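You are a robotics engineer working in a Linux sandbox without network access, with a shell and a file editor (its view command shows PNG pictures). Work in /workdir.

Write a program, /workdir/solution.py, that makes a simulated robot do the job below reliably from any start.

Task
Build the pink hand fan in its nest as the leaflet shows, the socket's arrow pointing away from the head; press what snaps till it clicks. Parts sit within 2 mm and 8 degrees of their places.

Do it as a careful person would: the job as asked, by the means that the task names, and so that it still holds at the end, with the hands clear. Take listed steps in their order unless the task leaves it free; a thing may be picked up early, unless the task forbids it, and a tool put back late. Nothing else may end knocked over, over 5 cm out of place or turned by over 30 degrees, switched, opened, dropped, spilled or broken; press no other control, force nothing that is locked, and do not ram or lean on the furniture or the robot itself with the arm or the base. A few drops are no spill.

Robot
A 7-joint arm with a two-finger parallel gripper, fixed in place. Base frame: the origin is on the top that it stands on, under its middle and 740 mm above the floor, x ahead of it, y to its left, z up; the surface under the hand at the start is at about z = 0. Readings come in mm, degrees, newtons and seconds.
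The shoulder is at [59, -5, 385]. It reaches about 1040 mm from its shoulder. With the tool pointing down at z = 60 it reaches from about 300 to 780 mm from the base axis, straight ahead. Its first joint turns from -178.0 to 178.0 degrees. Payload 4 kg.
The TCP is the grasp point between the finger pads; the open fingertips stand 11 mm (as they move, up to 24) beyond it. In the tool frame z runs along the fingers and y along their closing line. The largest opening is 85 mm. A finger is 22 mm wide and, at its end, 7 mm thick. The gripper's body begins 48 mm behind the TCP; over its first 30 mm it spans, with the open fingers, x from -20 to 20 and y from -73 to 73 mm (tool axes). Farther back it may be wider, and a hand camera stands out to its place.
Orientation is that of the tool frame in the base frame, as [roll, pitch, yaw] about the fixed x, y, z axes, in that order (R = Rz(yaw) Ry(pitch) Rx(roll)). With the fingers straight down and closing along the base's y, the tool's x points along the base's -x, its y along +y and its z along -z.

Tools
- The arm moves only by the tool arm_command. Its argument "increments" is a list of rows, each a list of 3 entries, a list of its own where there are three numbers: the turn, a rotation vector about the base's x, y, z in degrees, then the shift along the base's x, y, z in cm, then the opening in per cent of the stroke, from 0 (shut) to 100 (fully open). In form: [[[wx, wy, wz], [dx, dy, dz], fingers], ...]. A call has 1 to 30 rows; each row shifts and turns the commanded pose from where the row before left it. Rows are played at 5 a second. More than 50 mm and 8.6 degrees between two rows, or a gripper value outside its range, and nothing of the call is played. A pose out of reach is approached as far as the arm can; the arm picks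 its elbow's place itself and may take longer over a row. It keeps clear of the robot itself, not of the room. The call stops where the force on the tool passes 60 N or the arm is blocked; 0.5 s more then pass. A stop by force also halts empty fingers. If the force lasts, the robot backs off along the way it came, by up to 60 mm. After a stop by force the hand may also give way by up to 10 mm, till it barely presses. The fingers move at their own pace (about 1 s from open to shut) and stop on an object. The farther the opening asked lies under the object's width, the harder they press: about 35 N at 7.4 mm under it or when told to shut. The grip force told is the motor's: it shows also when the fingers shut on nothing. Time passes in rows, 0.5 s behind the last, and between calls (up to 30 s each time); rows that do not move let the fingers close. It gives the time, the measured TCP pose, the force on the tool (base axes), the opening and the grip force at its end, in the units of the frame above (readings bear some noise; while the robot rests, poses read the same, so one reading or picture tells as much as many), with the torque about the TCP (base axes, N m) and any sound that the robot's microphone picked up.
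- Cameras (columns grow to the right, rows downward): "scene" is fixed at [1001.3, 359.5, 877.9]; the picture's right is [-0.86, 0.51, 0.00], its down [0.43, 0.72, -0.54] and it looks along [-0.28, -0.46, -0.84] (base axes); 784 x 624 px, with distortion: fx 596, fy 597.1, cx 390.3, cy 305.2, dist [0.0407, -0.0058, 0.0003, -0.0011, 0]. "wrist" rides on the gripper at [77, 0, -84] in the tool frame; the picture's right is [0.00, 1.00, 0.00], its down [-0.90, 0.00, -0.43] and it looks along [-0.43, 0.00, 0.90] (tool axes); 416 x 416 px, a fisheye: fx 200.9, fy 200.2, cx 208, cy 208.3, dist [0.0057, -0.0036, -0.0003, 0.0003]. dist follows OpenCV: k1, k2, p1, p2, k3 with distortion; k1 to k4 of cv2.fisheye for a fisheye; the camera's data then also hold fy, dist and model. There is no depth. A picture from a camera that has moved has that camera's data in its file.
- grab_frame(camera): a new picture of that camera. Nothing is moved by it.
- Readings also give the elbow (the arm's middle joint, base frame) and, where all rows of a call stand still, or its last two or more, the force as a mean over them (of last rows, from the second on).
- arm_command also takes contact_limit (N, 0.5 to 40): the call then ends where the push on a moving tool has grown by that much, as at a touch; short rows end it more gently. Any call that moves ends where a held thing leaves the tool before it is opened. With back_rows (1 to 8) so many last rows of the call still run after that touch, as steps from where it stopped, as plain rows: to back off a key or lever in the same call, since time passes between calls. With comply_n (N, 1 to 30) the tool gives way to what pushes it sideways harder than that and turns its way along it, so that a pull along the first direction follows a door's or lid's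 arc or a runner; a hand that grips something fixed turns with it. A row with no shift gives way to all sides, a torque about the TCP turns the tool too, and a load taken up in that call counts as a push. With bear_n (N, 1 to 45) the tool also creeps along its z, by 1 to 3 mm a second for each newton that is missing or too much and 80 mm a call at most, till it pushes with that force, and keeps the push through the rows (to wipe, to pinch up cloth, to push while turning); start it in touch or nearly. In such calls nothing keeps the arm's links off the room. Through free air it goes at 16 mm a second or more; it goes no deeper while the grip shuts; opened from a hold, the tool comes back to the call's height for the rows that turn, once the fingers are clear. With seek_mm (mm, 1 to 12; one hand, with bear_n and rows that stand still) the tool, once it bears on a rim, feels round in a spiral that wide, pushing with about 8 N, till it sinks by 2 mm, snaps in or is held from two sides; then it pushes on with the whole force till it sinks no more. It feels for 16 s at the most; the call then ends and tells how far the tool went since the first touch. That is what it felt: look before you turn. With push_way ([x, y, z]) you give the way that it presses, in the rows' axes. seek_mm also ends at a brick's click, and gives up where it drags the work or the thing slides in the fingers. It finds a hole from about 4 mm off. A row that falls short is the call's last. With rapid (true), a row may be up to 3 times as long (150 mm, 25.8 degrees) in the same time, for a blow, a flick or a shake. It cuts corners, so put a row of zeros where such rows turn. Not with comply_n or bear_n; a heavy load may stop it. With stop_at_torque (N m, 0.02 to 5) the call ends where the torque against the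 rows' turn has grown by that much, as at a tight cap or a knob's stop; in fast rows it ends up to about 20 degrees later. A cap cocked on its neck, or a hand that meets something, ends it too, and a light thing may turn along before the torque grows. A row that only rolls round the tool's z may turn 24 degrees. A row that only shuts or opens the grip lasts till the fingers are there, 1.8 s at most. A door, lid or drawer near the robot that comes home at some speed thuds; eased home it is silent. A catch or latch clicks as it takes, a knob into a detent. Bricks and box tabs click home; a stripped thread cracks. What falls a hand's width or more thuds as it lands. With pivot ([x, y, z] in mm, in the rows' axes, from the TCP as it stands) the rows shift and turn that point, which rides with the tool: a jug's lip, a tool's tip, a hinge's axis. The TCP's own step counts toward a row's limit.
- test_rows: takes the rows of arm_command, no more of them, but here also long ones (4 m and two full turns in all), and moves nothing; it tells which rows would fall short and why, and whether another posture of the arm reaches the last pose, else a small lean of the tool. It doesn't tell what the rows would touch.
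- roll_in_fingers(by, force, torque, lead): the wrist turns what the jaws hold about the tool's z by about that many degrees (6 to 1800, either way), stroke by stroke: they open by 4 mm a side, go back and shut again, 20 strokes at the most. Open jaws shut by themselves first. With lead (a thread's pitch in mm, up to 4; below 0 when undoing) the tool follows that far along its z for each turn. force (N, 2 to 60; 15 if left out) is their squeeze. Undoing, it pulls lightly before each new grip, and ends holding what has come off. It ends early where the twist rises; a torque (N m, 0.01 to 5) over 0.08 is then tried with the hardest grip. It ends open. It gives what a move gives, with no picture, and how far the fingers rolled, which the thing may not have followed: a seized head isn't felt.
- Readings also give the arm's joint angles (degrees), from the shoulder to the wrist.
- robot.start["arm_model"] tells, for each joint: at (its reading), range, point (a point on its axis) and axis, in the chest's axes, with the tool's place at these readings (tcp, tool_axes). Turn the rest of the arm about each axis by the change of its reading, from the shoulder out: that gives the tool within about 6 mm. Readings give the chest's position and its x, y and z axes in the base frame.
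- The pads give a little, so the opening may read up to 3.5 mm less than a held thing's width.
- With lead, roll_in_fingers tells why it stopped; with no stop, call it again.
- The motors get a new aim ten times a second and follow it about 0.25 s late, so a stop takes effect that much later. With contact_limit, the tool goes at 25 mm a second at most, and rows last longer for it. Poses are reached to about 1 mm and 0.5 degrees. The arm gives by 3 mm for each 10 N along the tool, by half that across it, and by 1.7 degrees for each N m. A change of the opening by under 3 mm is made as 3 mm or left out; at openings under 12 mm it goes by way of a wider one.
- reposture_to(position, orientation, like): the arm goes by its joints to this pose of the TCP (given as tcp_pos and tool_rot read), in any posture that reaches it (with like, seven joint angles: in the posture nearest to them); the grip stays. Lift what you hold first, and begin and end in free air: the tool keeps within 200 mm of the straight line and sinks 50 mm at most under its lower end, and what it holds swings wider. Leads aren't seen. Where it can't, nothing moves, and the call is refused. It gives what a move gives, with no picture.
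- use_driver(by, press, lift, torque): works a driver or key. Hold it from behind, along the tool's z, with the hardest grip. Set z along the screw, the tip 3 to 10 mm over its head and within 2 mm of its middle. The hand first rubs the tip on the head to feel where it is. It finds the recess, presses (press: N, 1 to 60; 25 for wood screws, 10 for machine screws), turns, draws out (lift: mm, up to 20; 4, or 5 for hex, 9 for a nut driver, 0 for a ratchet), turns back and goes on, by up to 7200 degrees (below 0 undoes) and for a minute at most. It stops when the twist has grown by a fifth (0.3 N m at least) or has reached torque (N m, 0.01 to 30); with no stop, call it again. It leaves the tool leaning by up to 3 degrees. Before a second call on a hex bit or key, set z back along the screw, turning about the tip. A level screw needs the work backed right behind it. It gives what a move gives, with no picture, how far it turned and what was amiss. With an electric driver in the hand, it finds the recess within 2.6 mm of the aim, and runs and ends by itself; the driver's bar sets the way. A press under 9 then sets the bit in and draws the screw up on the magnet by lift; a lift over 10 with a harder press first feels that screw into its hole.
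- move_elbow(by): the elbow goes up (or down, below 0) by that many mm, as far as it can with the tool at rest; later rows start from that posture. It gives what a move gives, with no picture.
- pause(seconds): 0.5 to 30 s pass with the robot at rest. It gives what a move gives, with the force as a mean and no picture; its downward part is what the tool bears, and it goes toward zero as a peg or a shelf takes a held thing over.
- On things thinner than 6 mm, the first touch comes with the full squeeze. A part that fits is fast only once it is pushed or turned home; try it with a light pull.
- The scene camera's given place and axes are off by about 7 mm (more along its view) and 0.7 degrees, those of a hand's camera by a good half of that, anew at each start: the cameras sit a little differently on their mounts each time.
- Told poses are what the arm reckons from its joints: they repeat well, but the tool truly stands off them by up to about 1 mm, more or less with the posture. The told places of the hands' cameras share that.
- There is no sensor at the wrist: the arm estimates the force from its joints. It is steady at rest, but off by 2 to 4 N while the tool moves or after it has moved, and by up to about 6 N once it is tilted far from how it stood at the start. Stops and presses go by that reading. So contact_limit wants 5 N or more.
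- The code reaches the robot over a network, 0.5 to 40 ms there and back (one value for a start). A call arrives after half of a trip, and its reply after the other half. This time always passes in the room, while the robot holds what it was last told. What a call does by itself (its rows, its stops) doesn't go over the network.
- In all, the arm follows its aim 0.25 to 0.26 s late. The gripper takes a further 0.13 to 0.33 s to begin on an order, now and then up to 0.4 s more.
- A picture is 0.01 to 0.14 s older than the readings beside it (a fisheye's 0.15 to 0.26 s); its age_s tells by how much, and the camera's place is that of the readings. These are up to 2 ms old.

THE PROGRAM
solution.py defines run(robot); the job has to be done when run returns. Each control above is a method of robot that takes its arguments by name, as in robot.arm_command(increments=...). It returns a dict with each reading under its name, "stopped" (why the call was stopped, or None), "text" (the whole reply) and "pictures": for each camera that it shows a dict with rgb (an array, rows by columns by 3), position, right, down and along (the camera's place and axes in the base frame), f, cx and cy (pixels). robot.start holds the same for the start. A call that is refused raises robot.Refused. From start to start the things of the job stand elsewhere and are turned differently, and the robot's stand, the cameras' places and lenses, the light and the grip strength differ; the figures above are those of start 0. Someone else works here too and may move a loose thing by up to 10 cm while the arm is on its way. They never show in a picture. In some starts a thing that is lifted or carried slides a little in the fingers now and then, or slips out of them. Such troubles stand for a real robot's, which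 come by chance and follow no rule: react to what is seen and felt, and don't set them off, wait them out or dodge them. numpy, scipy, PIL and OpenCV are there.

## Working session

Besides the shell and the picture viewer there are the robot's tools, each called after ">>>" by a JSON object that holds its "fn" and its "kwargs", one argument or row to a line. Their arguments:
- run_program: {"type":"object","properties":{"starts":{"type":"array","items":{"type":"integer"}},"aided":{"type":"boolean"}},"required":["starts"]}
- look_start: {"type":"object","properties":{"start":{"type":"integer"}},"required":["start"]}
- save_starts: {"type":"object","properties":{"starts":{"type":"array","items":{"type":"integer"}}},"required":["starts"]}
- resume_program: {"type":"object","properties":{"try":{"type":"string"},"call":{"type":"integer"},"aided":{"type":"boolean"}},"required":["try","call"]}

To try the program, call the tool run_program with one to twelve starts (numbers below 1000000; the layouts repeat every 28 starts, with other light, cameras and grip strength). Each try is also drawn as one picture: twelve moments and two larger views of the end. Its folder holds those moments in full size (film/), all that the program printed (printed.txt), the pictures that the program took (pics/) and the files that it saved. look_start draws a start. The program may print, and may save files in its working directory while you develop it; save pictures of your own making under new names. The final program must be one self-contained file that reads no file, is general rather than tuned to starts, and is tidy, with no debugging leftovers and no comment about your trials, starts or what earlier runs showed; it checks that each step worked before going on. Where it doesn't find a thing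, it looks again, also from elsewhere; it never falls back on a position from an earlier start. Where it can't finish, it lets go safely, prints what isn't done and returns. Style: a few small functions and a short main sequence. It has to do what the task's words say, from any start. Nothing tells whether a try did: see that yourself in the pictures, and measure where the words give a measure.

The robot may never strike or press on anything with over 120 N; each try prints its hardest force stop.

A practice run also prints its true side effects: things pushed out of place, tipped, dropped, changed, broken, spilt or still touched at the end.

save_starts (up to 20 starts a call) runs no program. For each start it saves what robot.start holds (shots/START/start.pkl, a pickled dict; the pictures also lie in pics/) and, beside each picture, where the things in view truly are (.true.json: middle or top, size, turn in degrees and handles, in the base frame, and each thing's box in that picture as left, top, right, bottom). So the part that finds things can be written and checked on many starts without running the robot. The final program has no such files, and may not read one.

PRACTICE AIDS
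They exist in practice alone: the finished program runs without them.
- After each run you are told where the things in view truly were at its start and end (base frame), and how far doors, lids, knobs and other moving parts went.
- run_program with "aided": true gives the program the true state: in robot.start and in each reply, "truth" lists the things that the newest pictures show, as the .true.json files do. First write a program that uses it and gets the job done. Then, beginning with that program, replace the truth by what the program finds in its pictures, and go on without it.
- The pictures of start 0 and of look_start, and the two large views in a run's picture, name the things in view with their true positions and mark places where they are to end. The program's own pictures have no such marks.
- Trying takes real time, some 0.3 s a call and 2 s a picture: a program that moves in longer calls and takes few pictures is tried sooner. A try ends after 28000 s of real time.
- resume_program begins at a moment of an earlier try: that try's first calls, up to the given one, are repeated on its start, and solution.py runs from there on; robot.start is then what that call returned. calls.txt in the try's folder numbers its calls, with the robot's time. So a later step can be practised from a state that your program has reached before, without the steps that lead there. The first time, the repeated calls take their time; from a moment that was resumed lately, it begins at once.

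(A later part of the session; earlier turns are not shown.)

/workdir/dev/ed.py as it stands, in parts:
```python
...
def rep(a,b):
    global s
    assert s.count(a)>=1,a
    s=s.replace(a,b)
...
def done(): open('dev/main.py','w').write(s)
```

```bash
cd /workdir && sed -n 420,850p dev/main.py
```

```text
        return moved

    def misfit(d):
        moved = unpack(d)
        return np.concatenate([((view.project(placed(own, moved)) - pixels) * across).sum(1) - d[len(free)]
                               for view, (own, pixels, across) in found] + [0.05 * d[:len(free) + 1]]
                              + ([(mount + d[-6:]) * [1, 1, 1, .1, .1, .1]] if extra else []))

    for reach in reaches:
        found = [(view, measure_edge(view, rows, pose, reach)) for view in views for rows in part.edges]
        fit = least_squares(misfit, np.zeros(len(free) + 1 + extra), loss='cauchy', f_scale=reach / 5)
        pose = unpack(fit.x)
        mount = mount + fit.x[-6:] if extra else None
    count = sum(len(own) for _, (own, _, _) in found)
    shown = sum(view.shows(edge_points(view, rows, pose)[0]).sum() for view in views for rows in part.edges)
    return pose, mount, (abs(fit.fun[:count]) < 0.7).sum() / max(shown, 10)


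def mark_colour(view, part, pose):
    """The mean colour at the places of the part's marks."""
    return view.sample(view.project(placed([part.marks], pose)))[0].mean(0)


def has_hole(view, pose):
    """Tells the cover from the shell, which has the same outline."""
    red = view.sample(view.project(placed([[[34, 0, 15], [-34, 0, 15]]], pose)))[0, :, 0]
    return red.min() < 0.45 * red.max()


def ends_right(view, part, pose):
    """Whether the end of a long part that is nearer to the camera is where it should be."""
    (length, width), top = part.patches[0][0].max(0), part.patches[0][1]
    side = np.sign(turned(view.origin - pose[:3], -pose[3])[0])
    bands = [list(product(side * (length + by + np.arange(-1, 2)), np.linspace(-0.6, 0.6, 7) * width, [top]))
             for by in (-6, 7)]
    inside, outside = coloured(view.colours(placed(bands, pose)), part.colour).mean(1)
    note('ends', part.name, inside, outside)
    return inside > 0.3 and outside < 0.7


def locate(view, part, centre, spread, yaw, step=1.0):
    """How well an upright loose part shows near centre, from 0 to 1, and its exact pose.

    Of the yaws at which the part looks the same, it takes the one nearest yaw.
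    """
    score, pose = match(view, part, centre, spread, step)
    if score < 0.4:
        return 0.0, pose
    pose[2:] = floor_height(view, part, pose), pose[3] if part.period else yaw
    if part is HOUSING:
        pose = refine([view], part, pose, (0, 1), reaches=(3, 3, 2))[0]
        pose[3] = max(range(360), key=lambda turn: mark_colour(view, part, [*pose[:3], turn]) @ PINKNESS)
    fits = [refine([view], part, pose + [0, 0, 0, turn], (0, 1, 3) if part.faces else (0, 1),
                   reaches=(5 if part.period else 3, 3, 2, 2, 1.5)) for turn in (0, 180)[:1 + (part.period == 360)]]
    pose, _, share = max(fits, key=lambda fit: fit[2] * mark_colour(view, part, fit[0])[0]) if part.marks else fits[0]
    pose[3] = yaw + wrap(pose[3] - yaw, part.period or 360)
    if part in (SHELL, COVER) and has_hole(view, pose) != (part is COVER):
        return 0.0, pose
    return score * share, pose


def surely_upright(view, part, pose, quality):
    """A closer check for a part that fell, as the block and the button have much the same outline on every side."""
    if part is BUTTON and quality < 0.77:
        rings = placed([np.insert(disc(r), 2, 10.5, 1) for r in (2, 6.5)], pose)
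        middle, round_it = view.sample(view.project(rings))[..., 0]
        return round_it.max() < 0.7 * np.median(middle)
    return quality > 0.45 and (part is not BLOCK or mark_colour(view, part, pose)[0] > 130)


def candidates(views, part, need, spread=180):
    """The likeliest poses of an upright part in overview pictures, within spread of where they were taken."""
    found = [locate(view, part, view.origin[:2] + offset, 62, 0, 1.25)
             for view, offset in product(views, product(range(60 - spread, spread, 120), repeat=2))]
    best = []
    for quality, pose in sorted(found, key=lambda f: -f[0]):
        if quality > need and all(apart(pose, other) > 15 for other in best):
            note('candidate', part.name, quality, pose)
            best.append(pose)
    return best[:3]


def silhouette(view, part, pose, z):
    """Points round what an upright part hides, in this view, of the level z."""
    rays = placed([[*point, h] for point in part.patches[0][0] for h in (0, part.height)], pose) - view.origin
    return view.origin + rays * (z - view.origin[2]) / rays[:, 2:]


def outlines(mask, part, points):
    """The outlines of the patches of a mask over a grid of points that have about the size of a part."""
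    mask = cv2.morphologyEx(mask, cv2.MORPH_OPEN, np.ones((2, 2)), anchor=(1, 1))
    mask = cv2.morphologyEx(mask, cv2.MORPH_CLOSE, np.ones((2 * int(part.size / 10) + 1,) * 2))
    for blob in cv2.findContours(mask, cv2.RETR_EXTERNAL, cv2.CHAIN_APPROX_SIMPLE)[0]:
        width, length = sorted(cv2.minAreaRect(blob)[1])
        longest = 1.5 * part.size + (20 if part is HOUSING else 2)
        if 0.6 * part.size < length < longest and width > max(0.6 * part.thickness, 9.7):
            yield points[0, 0, :2] - 1 + cv2.convexHull(blob)[:, 0]


def over_plate(points, nest, margin=0.0):
    """Which points lie over the nest's plate, or within a margin of it."""
    return np.all(abs(turned(points[..., :2] - nest[:2], -nest[3]) - [31.5, 0]) < np.add([110, 45], margin), -1)


def lumps(view, part, centre, spread, nest, known):
    """The outlines of the patches with a part's colour and about its size, but for the nest and known parts."""
    points = grid(centre, 2 + part.thickness / 2, spread + part.size, 1)
    names = view.colours(points)
    own = np.uint8(coloured(names, part.colour) & ~(over_plate(points, nest, 3) & coloured(names, 'grey')))
    for other, pose in known:
        hull = cv2.convexHull(np.int32((silhouette(view, other, pose, points[0, 0, 2]) - points[0, 0])[:, :2].round()))
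        cv2.polylines(cv2.fillConvexPoly(own, hull, 0), [hull], True, 0, 4)
    return outlines(own, part, points)


def changed(old, new, points):
    """At which points of a grid two views from the same place differ by more than a shift of a millimetre."""
    was, now = (colour_features(cv2.blur(view.sample(view.project(points)), (3, 3))) for view in (old, new))
    return np.linalg.norm(now - now.clip(cv2.erode(was, None), cv2.dilate(was, None)), axis=-1) > 0.07


def newcomers(pairs, part, nest):
    """The height at which pairs of views agree best on what has changed round the nest, and its outlines there."""
    options = []
    for z in range(5, 75, 3):
        points = grid(placed([31.5, 0, 0], nest), z, 150, 1)
        near = over_plate(points, nest, min(part.size + 8, 35))
        one, other = (changed(old, new, points) & near for old, new in pairs)
        options.append(((one & other).sum() / ((one | other).sum() + 1), z, np.uint8(one & other), points))
    _, z, mask, points = max(options, key=lambda option: option[0])
    mask[np.any([view.colours(points) == 'tray' for view in pairs[0]], 0)] = 0
    return z, sorted(outlines(mask, part, points), key=lambda outline: -cv2.contourArea(np.float32(outline)))


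def footprints(pose, width, gaps):
    """Points under both fingers, at those distances from the sides of a part."""
    return placed(list(product((-13, -6, 0, 6, 13), np.outer((-1, 1), width / 2 + np.array(gaps)).ravel(), [8])), pose)


def finger_room(view, part, pose, width):
    """How much of the ground under both fingers is bare, with no tray's rim in their way, from 0 to 1."""
    names = view.colours(footprints(pose, width, (4, 9, 15))[None])
    shares = np.mean(names == 'table'), np.mean(names == 'tray')
    return sum(shares) if part.thickness / 2 - 10 > TRAY_RIM else max(shares)


def with_room(view, part, pose):
    """The part, with only those turns of the hand that leave the fingers most room."""
    rooms = {turn: finger_room(view, part, pose + [0, 0, 0, turn], part.width) for turn in part.turns}
    return replace(part, turns=[turn for turn in rooms if rooms[turn] > max(rooms.values()) - 0.2])


def off_rim(view, part, pose):
    """The part, with only those turns of the hand that keep the fingers within the rim of its tray."""
    def within(turn):
        return np.sum(view.colours(footprints(pose + [0, 0, 0, turn], part.width, [14])[None]) == 'table') < 2

    sunk = pose[2] == TRAY_FLOOR and pose[2] + part.grip < TRAY_RIM
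    return replace(part, turns=list(filter(within, part.turns))) if sunk else part


def rough_shape(part, outline, room, liked, liking):
    """A box round an outline and its pose, turned near the liked yaw so that the fingers have room at its sides."""
    options, area = [], cv2.contourArea(np.float32(outline))
    for yaw, aside in product(liked + np.arange(-90, 90, 7.5), (0, -4, 4, -8, 8)):
        own = turned(outline, -yaw)
        length, width = np.ptp(own, axis=0)
        pose = np.array([*turned((own.min(0) + own.max(0)) / 2 + [aside, 0], yaw), 0, yaw])
        narrow = np.clip(np.log(length / width), -0.6, 0.6) * (-1 if part.flat and not part.period else 1)
        cost = 0.01 * abs(aside) + liking * abs(yaw - liked) + 0.4 * length * width / area + (width > 72)
        options.append((room(pose, width) + 0.25 * narrow - cost, length, width, pose))
    _, length, width, pose = max(options, key=lambda option: option[0])
    grip = max(part.thickness / 2 - 10, 1.5)
    return replace(part, patches=[(box(length, width), part.thickness, part.colour)], width=width, grip=grip, low=grip,
                   height=max(length, part.height), period=180, askew=15, ledge=False, setback=CAMERA_AHEAD,
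                   fallen=True), pose


def blue_patches(view):
    """The middles of the patches with the colour and the size of a tray."""
    points = grid((400, 0), TRAY_FLOOR, 750, 4)
    blue = cv2.morphologyEx(np.uint8(view.colours(points) == 'tray'), cv2.MORPH_OPEN, np.ones((3, 3)))
    blobs = cv2.findContours(blue, cv2.RETR_EXTERNAL, cv2.CHAIN_APPROX_SIMPLE)[0]
    boxes = [cv2.minAreaRect(blob) for blob in blobs if 20000 < 16 * cv2.contourArea(blob) < 80000]
    return [points[0, 0, :2] + 4 * np.array(middle) for middle, size, _ in boxes if 4 * max(size) < 310]


# ---------------------------------------------------------------- moving

def bearing(point):
    return np.degrees(np.arctan2(point[1] - SHOULDER[1], point[0] - SHOULDER[0]))


def reachable(pose, margin=0, shifts=0):
    """Whether the arm reaches a hand pose, or that pose with each of the shifts."""
    wrist = shifts + pose[:3] - hand_rotation(*pose[3:]).apply([0, 0, WRIST_TO_TCP])
    distance = np.linalg.norm(wrist - SHOULDER, axis=-1)
    return (WRIST_RANGE[0] + margin < distance) & (distance < WRIST_RANGE[1] - margin)


def within_reach(pose, margin=0):
    """The nearest hand pose on the same bearing that the arm reaches."""
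    pose = np.array(pose, float)
    step = turned([-5 if np.linalg.norm(pose[:2]) > 500 else 5, 0], bearing(pose))
    for _ in range(60):
        if not reachable(pose, margin):
            pose[:2] += step
    return pose


def hand_at(tip, yaw, lean, gap):
    """The hand's pose that puts the middle of the fingertips at tip."""
    return np.array([*(tip - hand_rotation(yaw, lean).apply([0, 0, tip_length(gap)])), yaw, lean])


def raised(pose, by=0.0, to=None):
    return np.array([*pose[:2], pose[2] + by if to is None else to, *pose[3:]])


def hand_for(pose, hold):
    """The hand's pose that puts a part at pose; hold is the hand's pose in the part's frame."""
    return np.array([*placed(hold[:3], pose), pose[3] + hold[3], hold[4]])


class Arm:
    """Moves the hand through poses. It keeps track of what the arm was last told, as rows are relative."""

    def __init__(self, robot):
        self.robot, self.reading = robot, robot.start
        self.gap = robot.start['finger_gap']
        self.mount, self.gains, self.home = np.zeros(6), None, None
        self.clicked, self.knocks = False, 0
        self.resync()

    @property
    def tcp(self):
        return np.array(self.reading['tcp_pos'], float)

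    @property
    def rotation(self):
        return Rot.from_euler('xyz', self.reading['tool_rot'], degrees=True)

    @property
    def tip(self):
        return self.tcp + self.rotation.apply([0, 0, tip_length(self.reading['finger_gap'])])

    def resync(self):
        self.aim, self.aim_rotation, self.moves = self.tcp, self.rotation, 1
        _, lean, yaw = self.reading['tool_rot']
        wrist = bearing(self.tcp) + self.reading['joint angles'][6]
        self.pose = np.array([*self.tcp, wrist + wrap(yaw - wrist), lean])

    def rows_to(self, goal, step):
        goal = np.array(goal, float)
        goal[3] = bearing(goal) + wrap(goal[3] - bearing(goal))
        way = goal - self.pose
        count = int(np.ceil(max(np.linalg.norm(way[:3]) / step, np.linalg.norm(way[3:]) / 7.5, 1)))
        for pose in np.linspace(self.pose, goal, count + 1)[1:]:
            rotation = hand_rotation(*pose[3:])
            turn, shift = (rotation * self.aim_rotation.inv()).as_rotvec(degrees=True), (pose[:3] - self.aim) / 10
            split = int(max(np.linalg.norm(turn) / 8.5, np.linalg.norm(shift) / 4.9)) + 1
            yield from [[(turn / split).tolist(), (shift / split).tolist(), self.opening]] * split
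            self.aim, self.aim_rotation = pose[:3], rotation
        self.pose = goal

    @property
    def opening(self):
        return float(np.clip(100 * self.gap / STROKE, 0, 100))

    def move(self, *path, step=40.0, rest=0, **options):
        """Plays a path of hand poses and finger gaps. Returns False if it was stopped on the way."""
        rows, still = [], [[0, 0, 0], [0, 0, 0]]
        for item in path:
            if np.ndim(item):
                rows += self.rows_to(item, step)
            else:
                self.gap = item
                rows.append(still + [self.opening])
        rows += [still + [self.opening]] * rest
        for i in range(0, len(rows), 30):
            self.reading = self.robot.arm_command(increments=rows[i:i + 30], **options)
            self.clicked |= 'snap' in self.reading['text'].partition('heard')[2]
            if self.reading['stopped'] or 'out of reach' in self.reading['text']:
                self.knocks += any(why in str(self.reading['stopped']) for why in ('passed its limit', 'blocked'))
                self.resync()
                return False
        if not options and any(np.ndim(item) for item in path):
            self.moves = min(self.moves + 1, 6)
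            self.aim = self.aim + (self.tcp - self.aim) / self.moves
            slip = (self.rotation * self.aim_rotation.inv()).as_rotvec()
            self.aim_rotation = Rot.from_rotvec(slip / self.moves) * self.aim_rotation
        return True

    def travel(self, goal, height=LOOK_Z, gap=None, step=40, rest=3):
        """Goes up, across at that height or more, and down to goal."""
        height = max(height, goal[2], self.pose[2])
        path = [raised(self.pose, to=height)] if height > self.pose[2] + 2 else []
        path += [] if gap is None else [gap]
        path += [within_reach(raised(goal, to=height))] + ([goal] if goal[2] < height else [])
        return self.move(*path, step=step, rest=rest)

    def touch(self, goal, force=7, beyond=0.0):
        """Goes slowly to goal and on beyond it till it meets that force.

        Beyond the goal it aims a little inwards, as the arm gives outwards under a load.
        """
        end = goal + beyond * np.array([*turned([-0.2, 0], bearing(goal)), -1, 0, 0])
        self.move(goal, end, step=4, contact_limit=force)

    def push(self, force):
        """Pushes down on what the hand touches."""
        self.touch(self.pose, force, 0.8 * force + 6)

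    def seek(self, force):
        """Feels round for the seat with what the hand holds, and pushes it in."""
        self.move(rest=3, bear_n=force, seek_mm=3, push_way=[0, 0, -1])
        self.resync()

    def twist(self, poses):
        """Turns what the hand holds through those poses under a light push, and lowers it where it sinks."""
        start = self.tcp[2]
        for pose in poses:
            self.move(raised(pose, to=self.pose[2]), rest=1, bear_n=7, push_way=[0, 0, -1])
            self.resync()
            if self.tcp[2] < start - 2.5:
                break
        self.touch(pose, beyond=8)

    def dab(self, goal):
        """Lifts what the hand holds a little and lowers it again at goal."""
        self.move(raised(self.pose, 4), raised(goal, to=self.pose[2] + 4), step=4, rest=2)
        self.touch(goal, beyond=8)

    def swing_to(self, point):
        """Goes high above a point, with little twisting of the wrist."""
        self.move(within_reach(raised(self.pose, to=max(HIGH_Z, self.pose[2]))))
        twist = np.clip(self.pose[3] - bearing(self.pose), -165, 165)
        self.move(within_reach([*point[:2], HIGH_Z, bearing(point) + twist, 0], margin=30))

    def unwind(self):
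        """Takes the posture with the elbow up and the wrist least twisted, high above its home."""
        self.swing_to(self.home)
        yaw, turn = self.home[3], bearing(self.tcp)
        self.reading = self.robot.reposture_to(position=self.tcp.tolist(), orientation=[180, 0, wrap(yaw)],
                                               like=[turn, 40, 0, 80, 0, 60, wrap(yaw - turn)])
        self.resync()

    def look(self):
        view = View(self.robot.grab_frame(camera='wrist')['pictures']['wrist'], self.reading, self.mount, self.gains)
        self.gains = view.gains
        return view

    def look_at(self, point, yaw, z=LOOK_Z, lean=0, setback=CAMERA_AHEAD):
        """A picture with open fingers from above point, or from as near to there as the arm gets."""
        goal = within_reach([*(point[:2] - turned([setback, 0], yaw)), z, yaw, lean])
        flipped = abs(self.reading['joint angles'][4]) > 100
        if flipped or not self.travel(goal, gap=STROKE):
            note('odd unwind', flipped)
            self.unwind()
            if not self.travel(goal, gap=STROKE):
                raise Failed('the hand did not get to where it should look from')
        return self.look()


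# ---------------------------------------------------------------- the job

class Builder:
    def __init__(self, robot):
        self.robot, self.arm = robot, Arm(robot)
        self.nest, self.rear_tray, self.front_tray, self.built = None, None, None, []
        self.stock = {}     # for each part, where it seemed to lie before the work began
        self.frames = {}    # for each host, the nest's frame as it follows from how the host sits
        self.lie = 0.0      # the yaw of the last part found
        self.hint = None    # where the present part was last known to be
        self.upsets = 0     # how many tries with it have failed since it fell or was rolled over, the fall included
        self.empty = []     # where the fingers have shut on nothing since it was last held
        self.bench = None   # the free place on which it is rolled over
        self.rolls = 0
        self.lifted = False
        self.level = 0.0    # the error in the heights that the hand feels

    def find_nest(self):
        """Finds the nest roughly, with the arm elsewhere if need be. Ends with the hand high above it."""
        arm, picture = self.arm, self.robot.start['pictures']['scene']
        for place in ((380, 0), (380, -200), (380, 200), None):
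            score, pose = match(View(picture), NEST, np.array([400, 0]), 600, 3)
            note('nest', score, pose)
            if score > 0.4:
                arm.home = pose
                arm.unwind()
                return pose
            if place:
                arm.swing_to(place)
                picture = self.robot.grab_frame(camera='scene')['pictures']['scene']
        raise Failed('the nest was not found')

    def calibrate(self, pose):
        """Measures the nest from several sides, and with it how the wrist camera sits on its mount."""
        arm, views = self.arm, []
        for x, turn, z, lean in ((70, 0, 135, 0), (130, 0, 90, 0), (70, -70, 90, 0), (90, 45, 90, 0), (90, 0, 90, 20)):
            yaw = pose[3] + turn * np.sign(wrap(pose[3] - bearing(pose)))
            views.append(arm.look_at(placed([x, 0, 0], pose), yaw, z, lean))
            if len(views) == 1:
                pose = refine(views, NEST, match(views[0], NEST, pose, 60, 1.5)[1], (0, 1, 2, 3), reaches=(10, 6, 3))[0]
                pose[2] = 0
        self.nest, arm.mount, share = refine(views, NEST, pose, mount=arm.mount, reaches=(12, 8, 5, 3, 2, 1.5))
        note('calibrated', self.nest, arm.mount, share)
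        if share < 0.5:
            raise Failed('the nest could not be measured')
        self.lie = self.nest[3]

    def find_tray(self, side):
        """The middle of the tray ahead of the nest (side 1) or behind it (side -1)."""
        for x, z in ((75, 320), (20, 370), (60, 250)):
            view = self.arm.look_at(placed([x + 75 * side, 0, 0], self.nest), self.nest[3], z, setback=0)
            for place in blue_patches(view):
                if apart(place, placed([260 * side, 0, 0], self.nest)) < 200:
                    note('tray', turned(place - self.nest[:2], -self.nest[3]))
                    return place
        raise Failed('a tray was not found')

    def survey(self, z=150, turn=0):
        """Overview pictures of the trays and the nest."""
        yaw = self.nest[3] - turn * np.sign(wrap(self.nest[3] - bearing(self.nest)))
        return [self.arm.look_at(place, yaw, z, setback=65) for place in (self.front_tray, self.nest, self.rear_tray)]

    def take_stock(self):
        self.rear_tray, self.front_tray = self.find_tray(-1), self.find_tray(1)
        views = self.survey()
        self.stock = {part: candidates(views, part, 0.42)[:1] for part in STEPS}
```

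```bash
cd /workdir && sed -n 850,1271p dev/main.py
```

```text
    def others(self, view, part):
        """The parts that are built or still to come, with their poses as this view shows them or else as known."""
        known = [(other, self.seat(other)) for other in self.built]
        for other in after(part):
            for earlier in self.stock[other]:
                quality, pose = locate(view, other, earlier, 50, 0, 1.25)
                known.append((other, pose if quality > 0.45 else earlier))
        return known

    def mistaken(self, view, part, pose, quality=0.0):
        """Whether what lies at pose is rather one of the later parts."""
        return any(locate(view, other, pose, 8, 0)[0] > max(quality, 0.6) for other in after(part))

    def off_fan(self, pose):
        return apart(pose, placed(np.linspace([-45, 0, 0], [HEAD_X, 0, 0]), self.nest)).min() > 30

    def strays(self, view, part, centre, spread):
        """What may be a fallen part, the nearest first: lumps on open ground, away from the fan."""
        room, found = partial(finger_room, view, part), []
        for outline in lumps(view, part, centre, spread, self.nest, self.others(view, part)):
            shape, pose = rough_shape(part, outline, room, self.lie, 0.0015 * min(self.upsets, 3))
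            if (apart(pose, centre) < spread and self.off_fan(pose) and room(pose, shape.width) > 0.55
                    and not self.mistaken(view, part, pose)):
                found.append((shape, raised(pose, floor_height(view, shape, pose))))
        return sorted(found, key=lambda f: apart(f[1], centre))

    def relief(self, points):
        """The height of the nest, or of what is built in it, under points."""
        x, y = turned(points[:, :2] - self.nest[:2], -self.nest[3]).T
        cradle, collar = (abs(x) < 65) & (abs(y) < 27), abs(np.hypot(x - HEAD_X, y) - 30) < 2
        heights = [LOOSE_TOP * cradle * (abs(x) > 33), 25 * cradle, 19.5 * collar, 8 * over_plate(points, self.nest)]
        for part in self.built:
            (body, top, _), (middle, foot) = part.patches[0], part.seat
            covered = [cv2.pointPolygonTest(np.float32(body), point, False) > 0 for point in zip(x - middle, y)]
            heights.append((foot + top) * np.array(covered))
        return np.max(heights, 0)

    def nest_views(self, part):
        """Two pictures of the end of the nest to which a part is brought."""
        places = (90, 160) if part.seat[0] == HEAD_X else (90, 10)
        return [self.arm.look_at(placed([x, 0, 0], self.nest), self.nest[3], 130) for x in places]

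    def on_nest(self, part, before):
        """The rough shape and the pose of a part that has come to lie on or against the nest since those views."""
        z, found = newcomers(list(zip(before, self.nest_views(part))), part, self.nest)
        found = [outline for outline in found if over_plate(outline, self.nest, 8).any()]
        note('odd nest', part.name, z, *[turned(o.mean(0) - self.nest[:2], -self.nest[3]) for o in found])
        if not found:
            return None

        def lowest(pose, width):
            return max(z - 8, self.relief(footprints(pose, width, (0, 4, 8, 11))).max() + 1.5)

        shape, pose = rough_shape(part, found[0], lambda *place: -lowest(*place) / 12, self.lie,
                                  0.0015 * min(self.upsets, 3))
        pose[2] = max(z - part.size / 2, 0)
        shape.grip = shape.low = lowest(pose, shape.width) - pose[2]
        shape.height, shape.room = 75 - pose[2], 7
        note('odd lies', turned(pose - self.nest, -self.nest[3]), 2 * shape.patches[0][0].max(0), shape.grip + pose[2])
        return shape, pose

    def room_behind(self, points):
        """How far the hand may stand behind points. It stays over the trays, as a wall may stand beyond them."""
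        return turned(points[..., :2] - self.rear_tray, -self.nest[3])[..., 0] + 88

    def can_work(self, hand):
        """Whether the arm reaches a hand pose and can rise from it, with room for the camera and the wrist."""
        bulk = hand[:3] + hand_rotation(*hand[3:]).apply([[55, 0, -90], [0, 0, -200]])
        return reachable(hand) and reachable(raised(hand, 100)) and self.room_behind(bulk).min() > -4

    def stance(self, part, poses, turns, most_lean, setback=0.0):
        """The least leaning hold with which the hand can work on a part at all those poses, or None."""
        def twist(turn):
            return max(abs(wrap(pose[3] + turn - bearing(pose))) for pose in poses)

        def cost(option):
            askew = abs(wrap(option[0], 180)) * (2.5 if part.period else 0.02)
            return abs(option[1]) + askew + 40 * (abs(option[0]) > 90) + 0.002 * twist(option[0])

        turns = [turn + half for turn in turns for half in (0, 180) if twist(turn + half) <= 175]
        for turn, lean in sorted(product(turns, range(-most_lean, most_lean + 1, 2)), key=cost):
            height = max(part.grip, part.low + 11 * abs(np.sin(np.radians(lean)))) if lean else part.grip
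            hold = hand_at(turned([-setback, 0, height], turn), turn, lean, part.width)
            if all(self.can_work(hand_for(pose, hold)) for pose in poses):
                return hold

    def any_stance(self, part, pose, setback=0.0):
        hold = self.stance(part, [pose], range(-part.askew, part.askew + 1, 5), 32, setback)
        if hold is None:
            raise Failed(f'the {part.name} is out of reach')
        return hold

    def inspect(self, part, guess, need):
        """Looks closely where a part should be. Returns the shape in which it lies and its pose, or None."""
        shape, seen = part, False
        for _ in range(3):
            room = self.room_behind(guess)
            if room < CAMERA_AHEAD:
                self.lie = self.nest[3] + wrap(self.lie - self.nest[3], 180)
            guess = np.array([*guess[:2], TRAY_FLOOR, self.lie + wrap(guess[3] - self.lie, 180) * bool(part.period)])
            setback = np.clip(room, 0, shape.setback) if seen or room > -30 else room
            try:
                turn, lean = self.any_stance(part, guess, setback)[3:]
                view = self.arm.look_at(guess, guess[3] + turn, LOOK_Z + 10 * (part is HOUSING), lean,
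                                        setback - 24 * np.sin(np.radians(lean)))
            except Failed as trouble:
                note('odd', trouble)
                return None
            quality, pose = locate(view, part, guess, 35, self.lie)
            note('fit', part.name, quality, pose)
            upright = (quality > need and self.off_fan(pose) and all(apart(pose, place) > 6 for place in self.empty)
                       and not (self.upsets and self.mistaken(view, part, pose, quality)))
            found = []
            if upright and self.upsets < 4:
                found = [(off_rim(view, with_room(view, part, pose) if self.upsets else part, pose), pose)]
            if self.upsets > (upright and surely_upright(view, part, pose, quality)):
                found = self.strays(view, part, guess, 45 if found else 75) + found
                note('odd strays', part.name, *[np.r_[p, 2 * s.patches[0][0].max(0)] for s, p in found])
            if not found:
                return None
            shape, pose = found[0]
            if apart(pose, guess) < 15 and setback >= 0:
                return shape, pose
            guess, seen = pose, True

    def guesses(self, part):
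        """Places to look at, each with how well the part has to show there. Takes new overviews as needed."""
        if self.hint is not None:
            yield self.hint, 0.47
        if not self.upsets:
            yield from ((pose, 0.47) for pose in self.stock[part])
        for z, turn, need, spread in ((150, 0, 0.47, 180), (190, 25, 0.35, 180), (190, -25, 0.35, 300)):
            views = self.survey(z, turn)
            yield from ((pose, need) for pose in candidates(views, part, need - 0.08, spread))
            self.upsets = max(self.upsets, z > 150)
            for view in views * bool(self.upsets):
                yield from ((pose, need) for _, pose in self.strays(view, part, view.origin, spread + 20)[:2])

    def find(self, part):
        """The shape in which a loose part lies, and its pose."""
        for guess, need in self.guesses(part):
            found = self.inspect(part, guess, need)
            if found:
                self.hint, self.lie = found[1], found[1][3] + 50 * found[0].fallen
                return found
        raise Failed(f'the {part.name} was not found')

    def nearest_tray(self, pose):
        return min((self.front_tray, self.rear_tray), key=partial(apart, pose))

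    def pull_in(self, part, pose):
        """Slides a part from a tray's rim towards its middle, with the shut fingertips on it or in its hole."""
        arm, middle = self.arm, self.nearest_tray(pose)
        way = np.array([*(middle - pose[:2]), 0]) / apart(middle, pose)
        hand = hand_at(pose[:3] + max(14 - part.width / 2, 0) * way, *arm.pose[3:], 0)
        arm.travel(raised(hand, part.height + 6), gap=0)
        arm.touch(raised(hand, 2), 5)
        if arm.tcp[2] > hand[2] + 4:
            arm.move(arm.pose + [*(35 * way), 0, 0], step=4, bear_n=5, push_way=[0, 0, -1])
            arm.resync()
        else:
            arm.move(arm.pose + [*(45 * way), 0, 0], step=4, contact_limit=6)
        note('odd pulled', part.name, arm.tcp - hand[:3])
        arm.move(raised(arm.pose, 30), step=15)
        self.hint = pose + [*(30 * way), 0]

    def grasp(self, part, pose, hold, deeper=0.0):
        """Grips a part, as much deeper than planned as the fingers get, and returns the hold that it truly has."""
        arm, hold, room = self.arm, raised(hold, self.level), part.room
        hand = hand_for(pose, hold)
        deeper = 8 if part.ledge and not hold[4] else deeper
        if not arm.travel(raised(hand, part.height - part.grip + 6), gap=part.width + room, rest=0):
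            raise Missed(f'the hand did not get to the {part.name}')
        arm.touch(hand, 6 if deeper else 8, deeper)
        inwards = self.nearest_tray(pose) - pose[:2]
        at_rim = pose[2] == TRAY_FLOOR and 60 < np.linalg.norm(inwards) < 160
        if arm.tcp[2] > hand[2] + 2 and (at_rim or room > 8 and not part.fallen):   # a rim may be in the way
            note('odd narrow', part.name, arm.tcp - hand[:3])
            aside = np.clip(turned(inwards, -hand[3])[0] / 15, -6, 6) * at_rim
            again = hand + turned([aside, 0, 0, 0, 0], hand[3])
            arm.move(raised(again, to=arm.tcp[2] + 3), part.width + 5 + 3 * part.fallen, rest=1)
            arm.touch(again, 6 if deeper else 8, deeper)
        blocked = arm.tcp[2] > hand[2] + (2 if not part.fallen else 5 if at_rim else 12)
        if not blocked:
            arm.move(0, rest=1)
            note('grasp', part.name, arm.tcp - hand[:3], arm.reading['finger_gap'], arm.reading['ft_force'])
            if arm.reading['finger_gap'] < 5:
                self.empty.append(pose)
            elif part.fallen:
                part.width = arm.reading['finger_gap']
            if abs(arm.reading['finger_gap'] - part.width) < (4 if part.period and wrap(hold[3], 180) else 2.5):
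                self.empty.clear()
                return hold + [*turned(turned(arm.tcp - hand[:3], -hand[3]) * [1, 0, 1], hold[3]), 0, 0]
        note('odd grasp', part.name, arm.tcp - hand[:3], arm.reading['finger_gap'])
        arm.move(part.width + room, raised(arm.pose, to=max(LOOK_Z, arm.pose[2] + 20)))
        if blocked and self.upsets and at_rim and pose[2] + part.grip < TRAY_RIM:
            self.pull_in(part, pose)
        raise Missed(f'the {part.name} could not be gripped')

    def holds(self, part):
        return self.arm.gap == 0 and self.arm.reading['finger_gap'] > part.width - 4

    def clearance(self, part, start, goal):
        """The height at which a part passes over the loose parts and what is built on its way."""
        way = np.linspace(start[:2], goal[:2], 30)
        passed = [other for other in self.built
                  if apart(way, self.seat(other)).min() < radius(other) + radius(part) + 10]
        return 7 + max([LOOSE_TOP] + [other.seat[1] + other.height for other in passed])

    def carry(self, part, hold, place):
        """Carries the held part to above a place, or lets it down where it is if it can't get there."""
        arm, hand, self.lifted = self.arm, hand_for(place, hold), True
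        top = self.clearance(part, arm.tip, hand) + hold[2] + 11 * abs(np.sin(np.radians(hold[4])))
        top = max(top, arm.pose[2] + 15)
        arrived = (arm.move(raised(arm.pose, 12), raised(arm.pose, to=top), step=15)
                   and arm.travel(raised(hand, to=top), top, step=25))
        note('carried', part.name, arm.reading['stopped'], arm.reading['finger_gap'])
        if not arrived or not self.holds(part):
            self.hint = np.array([*arm.tip, arm.pose[3] - hold[3]])
            if self.holds(part):
                arm.touch(raised(arm.pose, to=hold[2] - 3), 6)
                self.let_go()
            raise Lost(f'the {part.name} was lost on its way')

    def let_go(self, spare=4.0):
        arm, held = self.arm, self.arm.reading['finger_gap']
        arm.move(held + spare, rest=2)
        if arm.reading['finger_gap'] < held + 0.8:   # the gripper may leave out a small step
            note('odd open', held, arm.reading['finger_gap'])
            arm.move(held + spare + 2.5, rest=3)
        arm.move(raised(arm.pose, 12), raised(arm.pose, 30), step=12)

    def set_down(self, part, hold, place):
        self.carry(part, hold, place)
        self.hint = place
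        self.arm.touch(hand_for(place, hold), 6, beyond=36 if part.fallen else 6)
        self.let_go()

    def free_place(self, part, yaw, holds=None):
        """A place near the nest with room around the part, which the arm reaches well with each of those holds."""
        ground = 'tray' if part is BOARD else 'table'   # the board has the table's colour
        points = grid(self.nest, TRAY_FLOOR * (ground == 'tray'), 240, 2)
        free = self.arm.look_at(self.nest, self.nest[3], 150, setback=65).colours(points) == ground
        free = cv2.medianBlur(np.uint8(np.pad(free[2:-2, 2:-2], 2)), 3)
        room = 2 * cv2.distanceTransform(free, cv2.DIST_L2, 5)
        value = np.minimum(room, part.width / 2 + (50 if holds else 30)) - 0.1 * apart(points, self.nest)
        for hold, z in product(holds or [hand_at([0, 0, part.grip], 0, 0, part.width)], (0, 100)):
            value[~reachable(hand_for(np.array([0, 0, z, yaw]), hold), 30, points)] -= 100
        best = np.unravel_index(value.argmax(), value.shape)
        note('free place', turned(points[best] - self.nest[:3], -self.nest[3]), room[best], value[best])
        return np.array([*points[best], yaw])

    def fetch(self, part, pose, place, deeper=0.0):
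        """Brings a part that lies awkwardly to a place where it can be taken for fitting."""
        self.set_down(part, self.grasp(part, pose, self.any_stance(part, pose), deeper), place)

    def roll_over(self, part, shape, pose):
        """Brings a fallen part to a free place or, once it lies there, rolls it over by swinging the hand."""
        arm, leans = self.arm, (-62, 46) if part.flat else (-55, 38)
        lying = hand_at([7, 0, shape.grip + 9], 0, leans[0], shape.width)
        standing = hand_at([0, 0, max(np.ptp(shape.patches[0][0][:, 0]) / 2 - 7, 10)], 0, leans[1], shape.width)
        if self.bench is None:
            yaw = self.nest[3] + 180 * (abs(wrap(self.nest[3] - bearing(self.nest))) > 45)
            self.bench = self.free_place(shape, yaw, (lying, standing))
        self.lie = self.bench[3]
        facing = self.nest[3] if self.room_behind(pose) < CAMERA_AHEAD else self.lie
        pose[3] = facing + wrap(pose[3] - facing, 180)
        if apart(pose, self.bench) > 35 or part.long:
            self.upsets = 1
            return self.fetch(shape, pose, np.array([*self.bench[:3], facing]))
        if abs(pose[3] - self.lie) > 25:
            self.fetch(shape, pose, self.bench)
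            pose = self.bench
        arm.travel(within_reach([*pose[:2], LOOK_Z, pose[3], 0]))
        self.grasp(shape, pose, lying)
        self.set_down(shape, standing, self.bench)
        arm.move(within_reach([*arm.pose[:2], 130, arm.pose[3], 0]))
        self.upsets, self.rolls = 1, self.rolls + 1
        self.lie += 90 * (self.rolls % 4 == 3)

    def seat(self, part):
        frame = self.frames.get(part.host, self.nest)
        return np.array([*placed([part.seat[0], 0, part.seat[1]], frame), frame[3]])

    def insert(self, part, hold):
        """Lowers the held part into its seat, feeling for it if need be. Returns whether it may be let go."""
        arm, seat = self.arm, self.seat(part)
        hand = raised(hand_for(seat, hold), part.slide)

        def stuck(by=3.2):
            return self.holds(part) and not arm.clicked and (arm.tcp[2] > hand[2] + by or apart(arm.tcp, hand) > 4.5)

        arm.touch(hand, beyond=0 if part.slide else 8)
        note('touch', part.name, turned(arm.tcp - hand[:3], -self.nest[3]))
        if part in (GRILLE, RING):   # feeling round would drag the light housing along
            for shift in takewhile(lambda _: stuck(1.5), DABS):
                arm.dab(hand + [*turned(shift, hand[3]), 0, 0, 0])
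                note('odd dabbed', part.name, shift, turned(arm.tcp - hand[:3], -self.nest[3]))
            return not stuck()
        if part is HOUSING and stuck(5):   # its neck rests beside the shell's notch
            arm.twist([hand_for(seat + [0, 0, 0, turn], hold) for turn in TWISTS])
            note('odd twisted', part.name, turned(arm.tcp - hand[:3], -self.nest[3]), wrap(arm.pose[3] - hand[3]))
        for again in range(3 if part.long else 1):   # a long part may sink at one end only
            if not stuck(3.2 if part.snaps or again else 1.5):
                break
            if again:
                arm.move(raised(hand, to=arm.tcp[2] + 1), step=2, rest=1)
            arm.seek(22 if part.firm else 12)
            note('odd sought', part.name, turned(arm.tcp - hand[:3], -self.nest[3]))
            if part.slide and arm.tcp[2] < hand[2]:
                arm.move(raised(arm.pose, to=hand[2]))
        if part.firm and self.holds(part) and not arm.clicked and not stuck():
            arm.push(25)
            note('push', part.name, turned(arm.tcp - hand[:3], -self.nest[3]), arm.clicked)
        return not stuck(1.5 if part.slide else 3.2)

    def press(self, part, force):
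        """Presses on the part in its seat with the fingertips. Returns how far it stands above its place."""
        arm, (gap, height) = self.arm, part.feel or (0, part.height)
        hand = hand_at(self.seat(part)[:3] + [0, 0, height], arm.pose[3], 0, gap)
        arm.travel(raised(hand, 15), hand[2] + 15, gap)
        arm.touch(raised(hand, self.level), beyond=8)
        if arm.tcp[2] < hand[2] + 5:
            arm.push(force)
        proud = arm.tcp[2] - hand[2] - self.level
        note('pressed', part.name, proud)
        arm.move(raised(arm.pose, 20))
        return proud

    def align(self, host):
        """Measures how a part sits, as others go into it."""
        seat = self.seat(host)
        view = self.arm.look_at(seat, seat[3], LOOK_Z + 10 * (host is not SHELL), setback=max(host.setback, 20))
        pose, _, share = refine([view], host, seat, (0, 1, 3) if host.period else (0, 1), reaches=(3, 2, 1.5))
        note('check', host.name, turned(pose - seat, -seat[3]), share)
        if share < 0.6 or apart(pose, seat) > 2.5:
            pose = seat
        self.frames[host] = np.array([*(pose[:2] - turned([host.seat[0], 0], pose[3])), 0, pose[3]])

    def deliver(self, part):
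        """Takes a loose part to its seat and returns True or, where that can't be done yet, lays it ready."""
        (shape, pose), seat = self.find(part), self.seat(part)
        if shape.fallen:
            return self.roll_over(part, shape, pose)
        if not shape.turns:
            return self.pull_in(part, pose)
        hold = self.stance(part, [pose, seat], shape.turns, part.lean)
        if hold is None:
            return self.fetch(part, pose, self.free_place(part, seat[3] if part.faces else pose[3]))
        hold = self.grasp(part, pose, hold)
        if part.long and not ends_right(self.arm.look(), part, pose):
            note('odd ends', part.name)
            self.let_go()
            raise Missed(f'the {part.name} was no longer where it had been seen')
        self.carry(part, hold, seat)
        hook(self, part, hold, seat)
        if not self.insert(part, hold):
            note('odd put back', part.name)
            self.set_down(part, hold, pose)
            raise Missed(f'the {part.name} stuck above its seat')
        self.let_go(part.spare)
        return True

    def settle(self, part):
        """Presses home a part that was left at its seat. If it stands proud, takes it out again."""
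        self.hint = None
        proud = 0 if part.snaps and self.arm.clicked else self.press(part, 35 if part.snaps else 10)
        if self.arm.clicked if part.snaps else abs(proud) < (2.5 if part is SHELL else 1.4):
            self.level += proud * (part is SHELL)
            return self.built.append(part)
        note('odd take out', part.name, proud)
        if proud > -1.4 or part is HOUSING:   # the fingertips miss the rim of a housing that is cocked
            pose = self.seat(part) + [0, 0, proud + part.slide, 0]
            place = self.free_place(part, pose[3]) if self.bench is None else np.array([*self.bench[:3], pose[3]])
            self.fetch(replace(part, room=part.spare + 2), pose, place, max(proud, 0))
        raise Missed(f'the {part.name} was not in its place')

    def fit(self, part):
        """Works on a part till it is home."""
        if part.host in self.built[-1:] or part is COVER:
            self.align(part.host)
        self.lie = self.nest[3] if self.upsets else self.lie
        self.hint = self.bench = None
        self.upsets = self.rolls = misses = 0
        self.arm.clicked = self.lifted = missed = False
        before = self.nest_views(part)
        for _ in range(24):
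            if self.arm.knocks > 2:
                raise Failed('the arm keeps meeting something')
            try:
                fallen, missed = missed and self.lifted and self.on_nest(part, before), False
                if fallen and apart(fallen[1], self.seat(part)) > 5:
                    self.roll_over(part, *fallen)
                elif fallen or self.deliver(part):
                    return self.settle(part)
            except Missed as trouble:
                print(f'Trying again, as {trouble}.')
                misses, missed = misses + 1, True
                self.upsets = 1 if isinstance(trouble, Lost) else self.upsets + (self.upsets > 0 or misses > 2)
        raise Failed(f'the {part.name} would not go home')

    def withdraw(self):
        """Lets down what the hand may still hold, and takes the hand clear of the work."""
        arm = self.arm
        if arm.gap == 0 and arm.reading['finger_gap'] > 2:
            arm.touch(raised(arm.pose, to=arm.tcp[2] - arm.tip[2] + 2), 6)
            self.let_go()
        arm.move(within_reach(raised(arm.pose, to=max(200, arm.pose[2]))))


def run(robot):
    builder = Builder(robot)
    try:
        builder.calibrate(builder.find_nest())
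        builder.take_stock()
        for part in STEPS:
            builder.fit(part)
        print('The fan is built.')
    except (Failed, robot.Refused) as trouble:
        print(f'Not done, as {trouble}. Still to fit: ' + ', '.join(part.name for part in STEPS[len(builder.built):]))
    builder.withdraw()
```

```bash
cd /workdir && cat dev/x16.py; echo ------; cat dev/dbg.py; echo ------; cat dev/ed.py; echo -----; cat dev/strip.py; cat dev/summ.py
```

```text
_NAMES={SHELL:'ribbed handle shell',BLOCK:'charging socket block',CELL:'fan battery cell',CLIP:'cell clip',BOARD:'switch board',BUTTON:'button cap',HOUSING:'head housing',MOTOR:'small motor',IMPELLER:'loose impeller',GRILLE:'front grille',CAP:'display cap',RING:'front ring',COVER:'handle cover'}
def _truth(b,name):
    for l in b.robot.log[::-1]:
        if l[0]!='note':
            t=l[3].get('truth') or []; t=t['things'] if isinstance(t,dict) else t
            for x in t:
                if x['name']==name: return np.array([*x['centre'],x['yaw']],float)
class _Got(Exception): pass
_ARMED=[False]
_carry=Builder.carry
def carry(b,part,hold,place):
    if _ARMED[0] and apart(place,b.seat(part))<1:
        raise _Got(hold)
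    return _carry(b,part,hold,place)
Builder.carry=carry
_print=print
def print(*a,**k):
    if not str(a[0]).startswith('Trying'): _print(*[str(x)[:50] for x in a],**k)
    else: note('odd miss',a[0][17:])
def _run(robot):
    b=Builder(robot); arm=b.arm; b.calibrate(b.find_nest()); b.take_stock()
    rng=np.random.default_rng(int(abs(robot.start['tcp_pos'][0])*10))
    b.nest_views=lambda part:None; b.on_nest=lambda *a:None
    for part,x,y,lying in ((BUTTON,-114,20,0),(BLOCK,-112,-40,0),(BUTTON,-112,75,1),(BLOCK,-100,-60,1),(CLIP,-100,-20,1)):
      try:
        name='handle parts tray'
        b.hint=None; b.upsets=0; b.lie=b.nest[3]
        shape,home=b.find(part); T=_truth(b,name); T[2]=TRAY_FLOOR
        p0=np.array([*placed([x+rng.uniform(0,4),y,0],T),T[3]+wrap(home[3]-T[3],180)])
        if not lying:
            hold=hand_at([6,0,part.grip+1],0,10,part.width); b.set_down(part,b.grasp(part,home,hold),p0)
        else:
            F=b.free_place(part,home[3]); F[:2]=placed([0,-100,0],b.nest)[:2]; b.fetch(part,home,F)
            arm.travel(within_reach([*F[:2],LOOK_Z,F[3],0]))
            b.grasp(part,F,hand_at([5,0,part.height/2+3],0,-50,part.width))
            b.set_down(replace(part,fallen=True),hand_at([0,0,14],0,38,part.width),p0)
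            arm.move(within_reach([*arm.pose[:2]+turned([30,0],b.nest[3]),130,arm.pose[3],0]))
        arm.move(raised(arm.pose,40),step=15)
        t=_truth(b,_NAMES[part]); T1=_truth(b,name); l=turned(t[:2]-T1[:2],-T1[3])
        note('odd STAGED',part.name,l,t[2],wrap(t[3]-T1[3]),b.room_behind(t))
        b.stock[part]=[t]; _ARMED[0]=True; n0=robot.n
        _f=b.find
        def find(p,first=[True]):
            if first[0] and lying: b.upsets=1; b.hint=t
            first[0]=False; return _f(p)
        b.find=find
        try: b.fit(part)
        except _Got as e:
            F=max(np.hypot(*l[3]['ft_force'][:2]) for l in robot.log if l[0]=='arm_command' and l[1]>n0)
            _ARMED[0]=False; T2=_truth(b,name); note('odd GOT',part.name,robot.n-n0,'calls; tray moved',T2-T1,'F',F)
            b.set_down(part,e.args[0],home+[0,0,0,wrap(b.nest[3]-home[3]-e.args[0][3]+90,360)//180*180*(abs(e.args[0][3])>90)])
        finally: b.find=_f
        b.stock[part]=[home]
      except Failed as t: note('odd FAILED',part.name,t); b.withdraw(); break
      _ARMED[0]=False
    b.withdraw()
------

import time as _time, pickle as _pickle, traceback as _tb
_LOG=[]; _ROBOT=[None]; _T0=_time.process_time()
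def _fmt(a):
    if isinstance(a,Part): return a.name
    if isinstance(a,View): return '<view>'
    if isinstance(a,(float,np.floating)): return f'{a:.2f}'
    if isinstance(a,(np.ndarray,list,tuple)):
        try: return '['+' '.join(f'{v:.1f}' if abs(v)>=100 else f'{v:.2f}' for v in np.ravel(np.array(a,float)))+']'
        except Exception: return str(a)
    return str(a)
_LINES=[]
def note(*a):
    r=_ROBOT[0]; _LINES.append(f'{r.n if r else 0:4d} '+' '.join(_fmt(x) for x in a))
    if r is None: print(_LINES[-1])
    else: r.log.append(('note',r.n,[x.name if isinstance(x,Part) else None if isinstance(x,View) else str(x) if isinstance(x,Exception) else x for x in a]))
class _Spy:
    def __init__(s,robot): s._r=robot; s.start=robot.start; s.Refused=robot.Refused; s.n=0; s.log=[]
    def __getattr__(s,name):
        f=getattr(s._r,name)
        def call(**k):
            out=f(**k); s.n+=1
            s.log.append((name,s.n,k,{a:b for a,b in out.items() if a!='pictures'}))
            t=out['text']; st=out['stopped']
            if st and 'by as much as was asked' not in st: note('STOP',st[:200])
            if 'heard' in t: note('HEARD',t.partition('heard')[2].split('\n')[0][:60])
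            if 'out of reach' in t: note('REACH')
            return out
        return call
_run=run
def run(robot):
    r=_ROBOT[0]=_Spy(robot)
    try: _run(r)
    except Exception: print(_tb.format_exc()[-900:])
    finally:
        _LINES.append(f'cpu {_time.process_time()-_T0:.0f}')
        open('log.txt','w').write('\n'.join(_LINES)+'\n'); _pickle.dump(r.log,open('log.pkl','wb'))
def hook(*a): pass

------
s=open('dev/main.py').read()
def rep(a,b):
    global s
    assert s.count(a)>=1,a
    s=s.replace(a,b)
def between(a,b,new):
    global s
    i=s.index(a); j=s.index(b,i); s=s[:i]+new+s[j:]
import atexit
def done(): open('dev/main.py','w').write(s)
-----
import re
s=open('dev/main.py').read()
s=s.replace("except Failed as trouble:\n                note('odd', trouble)","except Failed:")
s=''.join(l for l in s.splitlines(True) if not re.match(r'\s*(note|hook)\(',l))
assert 'note(' not in s and 'hook(' not in s
open('dev/final.py','w').write(s)
import sys,pickle,glob,re,numpy as np
sys.path.insert(0,'dev')
for d in sorted(glob.glob(f'runs/{sys.argv[1]}*')):
    try: L=open(d+'/log.txt').read().split('\n')
    except Exception as e: print(d,'no log'); continue
    out=[]
    for l in L:
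        w=l.split()
        if len(w)<2: continue
        nums=[float(x) for x in re.findall(r'-?\d+\.\d+',l)]
        k=w[1]; show=False
        if k in('STOP','REACH','lost','odd'): show=True
        if k=='HEARD' and 'snap' not in l: show=True
        if k=='fit' and nums[0]<.56: show=True
        if k=='match' and nums[0]<.55: show=True
        if k=='touch' and nums[2]>2.3: show=True
        if k=='push' and (nums[2]>1.4 or 'False' in l): show=True
        if k=='check' and (max(abs(nums[0])-(2 if 'block' in l else 0),abs(nums[1]))>1.6 or nums[-1]<.5): show=True
        if k=='grasp' and abs(nums[2])>(3 if 'ring' in l else 1.6): show=True
        if k=='pressed' and abs(nums[0])>1.0: show=True
        if k=='calibrated' and nums[-1]<.93: show=True
        if show: out.append(l.strip())
    n=sum(' grasp ' in l for l in L); print('==',d,'grasps',n,L[-2],open(d+'/printed.txt').read().strip()[:70]); print('\n'.join('   '+o for o in out[:int(sys.argv[2]) if len(sys.argv)>2 else 14]))
```

```bash
cd /workdir && cp dev/main.py dev/main_v12.py && python3 - <<'E'
exec(open('dev/ed.py').read())
rep("[[55, 0, -90], [0, 0, -200]]","[[55, 0, -90], [0, 0, -115]]")
done()
E
cat dev/main.py dev/dbg.py dev/x16.py > solution.py; python3 dev/summ.py 082 40 | cut -c1-150 | head -70
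```

```text
== runs/082_start0 grasps 7 cpu 23 
   13 calibrated [664.9 -112.8 0.00 89.99] [-0.26 0.18 0.07 -2.50 1.74 5.79] 0.92
   34 odd STAGED button cap [-111.1 20.84] 10.00 -1.00 -21.48
   51 odd GOT button cap 17 calls; tray moved [0.00 0.00 0.00 0.00] F 1.64
   67 odd STAGED socket block [-110.3 -40.28] 14.00 -1.00 -17.47
   84 odd GOT socket block 17 calls; tray moved [0.00 0.00 0.00 0.00] F 1.82
   87 REACH
   103 REACH
   103 odd FAILED button cap the hand did not get to the button cap
== runs/082_start10 grasps 25 cpu 37 
   34 odd STAGED button cap [-114.4 20.01] 10.00 0.00 -23.98
   40 odd narrow button cap [4.32 3.98 14.13]
   42 odd grasp button cap [0.12 6.78 12.53] 16.80
   43 odd miss the button cap could not be gripped.
   49 odd narrow button cap [4.13 3.88 16.03]
   51 odd grasp button cap [0.03 6.98 13.33] 16.80
   52 odd miss the button cap could not be gripped.
   58 odd narrow button cap [2.44 3.12 16.63]
   71 odd GOT button cap 37 calls; tray moved [0.00 0.00 0.00 0.00] F 12.76
   87 odd STAGED socket block [-109.3 -39.91] 14.00 -1.00 -20.05
   89 fit socket block 0.35 [605.4 -360.0 4.00 -38.97]
   97 fit socket block 0.54 [605.4 -360.8 4.00 86.66]
   101 odd narrow socket block [3.02 3.81 11.27]
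   103 odd grasp socket block [0.62 6.11 2.67] 24.70
   104 odd miss the socket block could not be gripped.
   110 odd narrow socket block [3.38 4.02 12.27]
   112 odd grasp socket block [0.28 6.92 10.27] 24.70
   113 odd miss the socket block could not be gripped.
   119 odd narrow socket block [4.75 4.51 14.47]
   121 odd grasp socket block [0.55 6.91 16.17] 25.20
   122 odd miss the socket block could not be gripped.
   128 odd narrow socket block [5.41 4.23 12.97]
   130 odd grasp socket block [0.21 6.43 13.17] 24.70
   131 odd miss the socket block could not be gripped.
   133 odd strays socket block [605.7 -361.3 4.00 88.02 8.00 20.00]
   137 odd narrow socket block [4.11 3.90 13.47]
   139 odd grasp socket block [0.71 7.60 13.57] 25.70
   140 odd miss the socket block could not be gripped.
   142 fit socket block 0.51 [605.7 -361.0 4.00 88.26]
   142 odd strays socket block [605.7 -361.0 4.00 88.26 8.00 20.00]
   146 odd narrow socket block [3.78 4.29 12.97]
   156 odd strays socket block [704.1 -13.92 0.00 88.26 17.51 22.20] [703.9 -14.00 0.00 89.93 8.00 20.00]
   171 odd GOT socket block 84 calls; tray moved [0.00 0.00 0.00 0.00] F 13.84
   199 odd STAGED button cap [-108.3 74.12] 11.00 163.00 -16.91
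   201 odd strays button cap [491.0 -360.2 4.00 82.57 14.53 12.80] [491.0 -359.5 4.00 90.07 12.00 12.00]
   205 odd narrow button cap [1.95 3.95 19.40]
   207 odd grasp button cap [1.25 7.25 19.60] 20.90
   211 odd pulled button cap [19.14 27.25 9.66]
   212 odd miss the button cap could not be gripped.
   214 odd strays button cap [490.0 -356.5 4.00 90.07 14.01 12.01] [489.6 -359.1 4.00 90.07 12.00 12.00]
== runs/082_start7 grasps 8 cpu 24 
   34 odd STAGED button cap [-112.2 20.16] 10.00 0.00 -18.52
   40 odd narrow button cap [1.00 1.89 12.66]
   43 odd grasp button cap [0.20 6.59 -0.34] 0.00
   44 odd miss the button cap could not be gripped.
   46 fit button cap 0.00 [561.4 -323.7 0.00 0.00]
   48 fit button cap 0.00 [627.0 -359.0 0.00 0.00]
   59 odd GOT button cap 25 calls; tray moved [0.00 0.00 0.00 0.00] F 7.32
   75 odd STAGED socket block [-109.1 -39.76] 14.00 -1.00 -18.53
   77 fit socket block 0.53 [650.9 -357.9 4.00 85.82]
   81 odd narrow socket block [1.12 2.35 11.57]
   94 odd GOT socket block 19 calls; tray moved [0.00 0.00 0.00 0.00] F 5.94
   113 REACH
   113 odd FAILED button cap the hand did not get to the button cap
```

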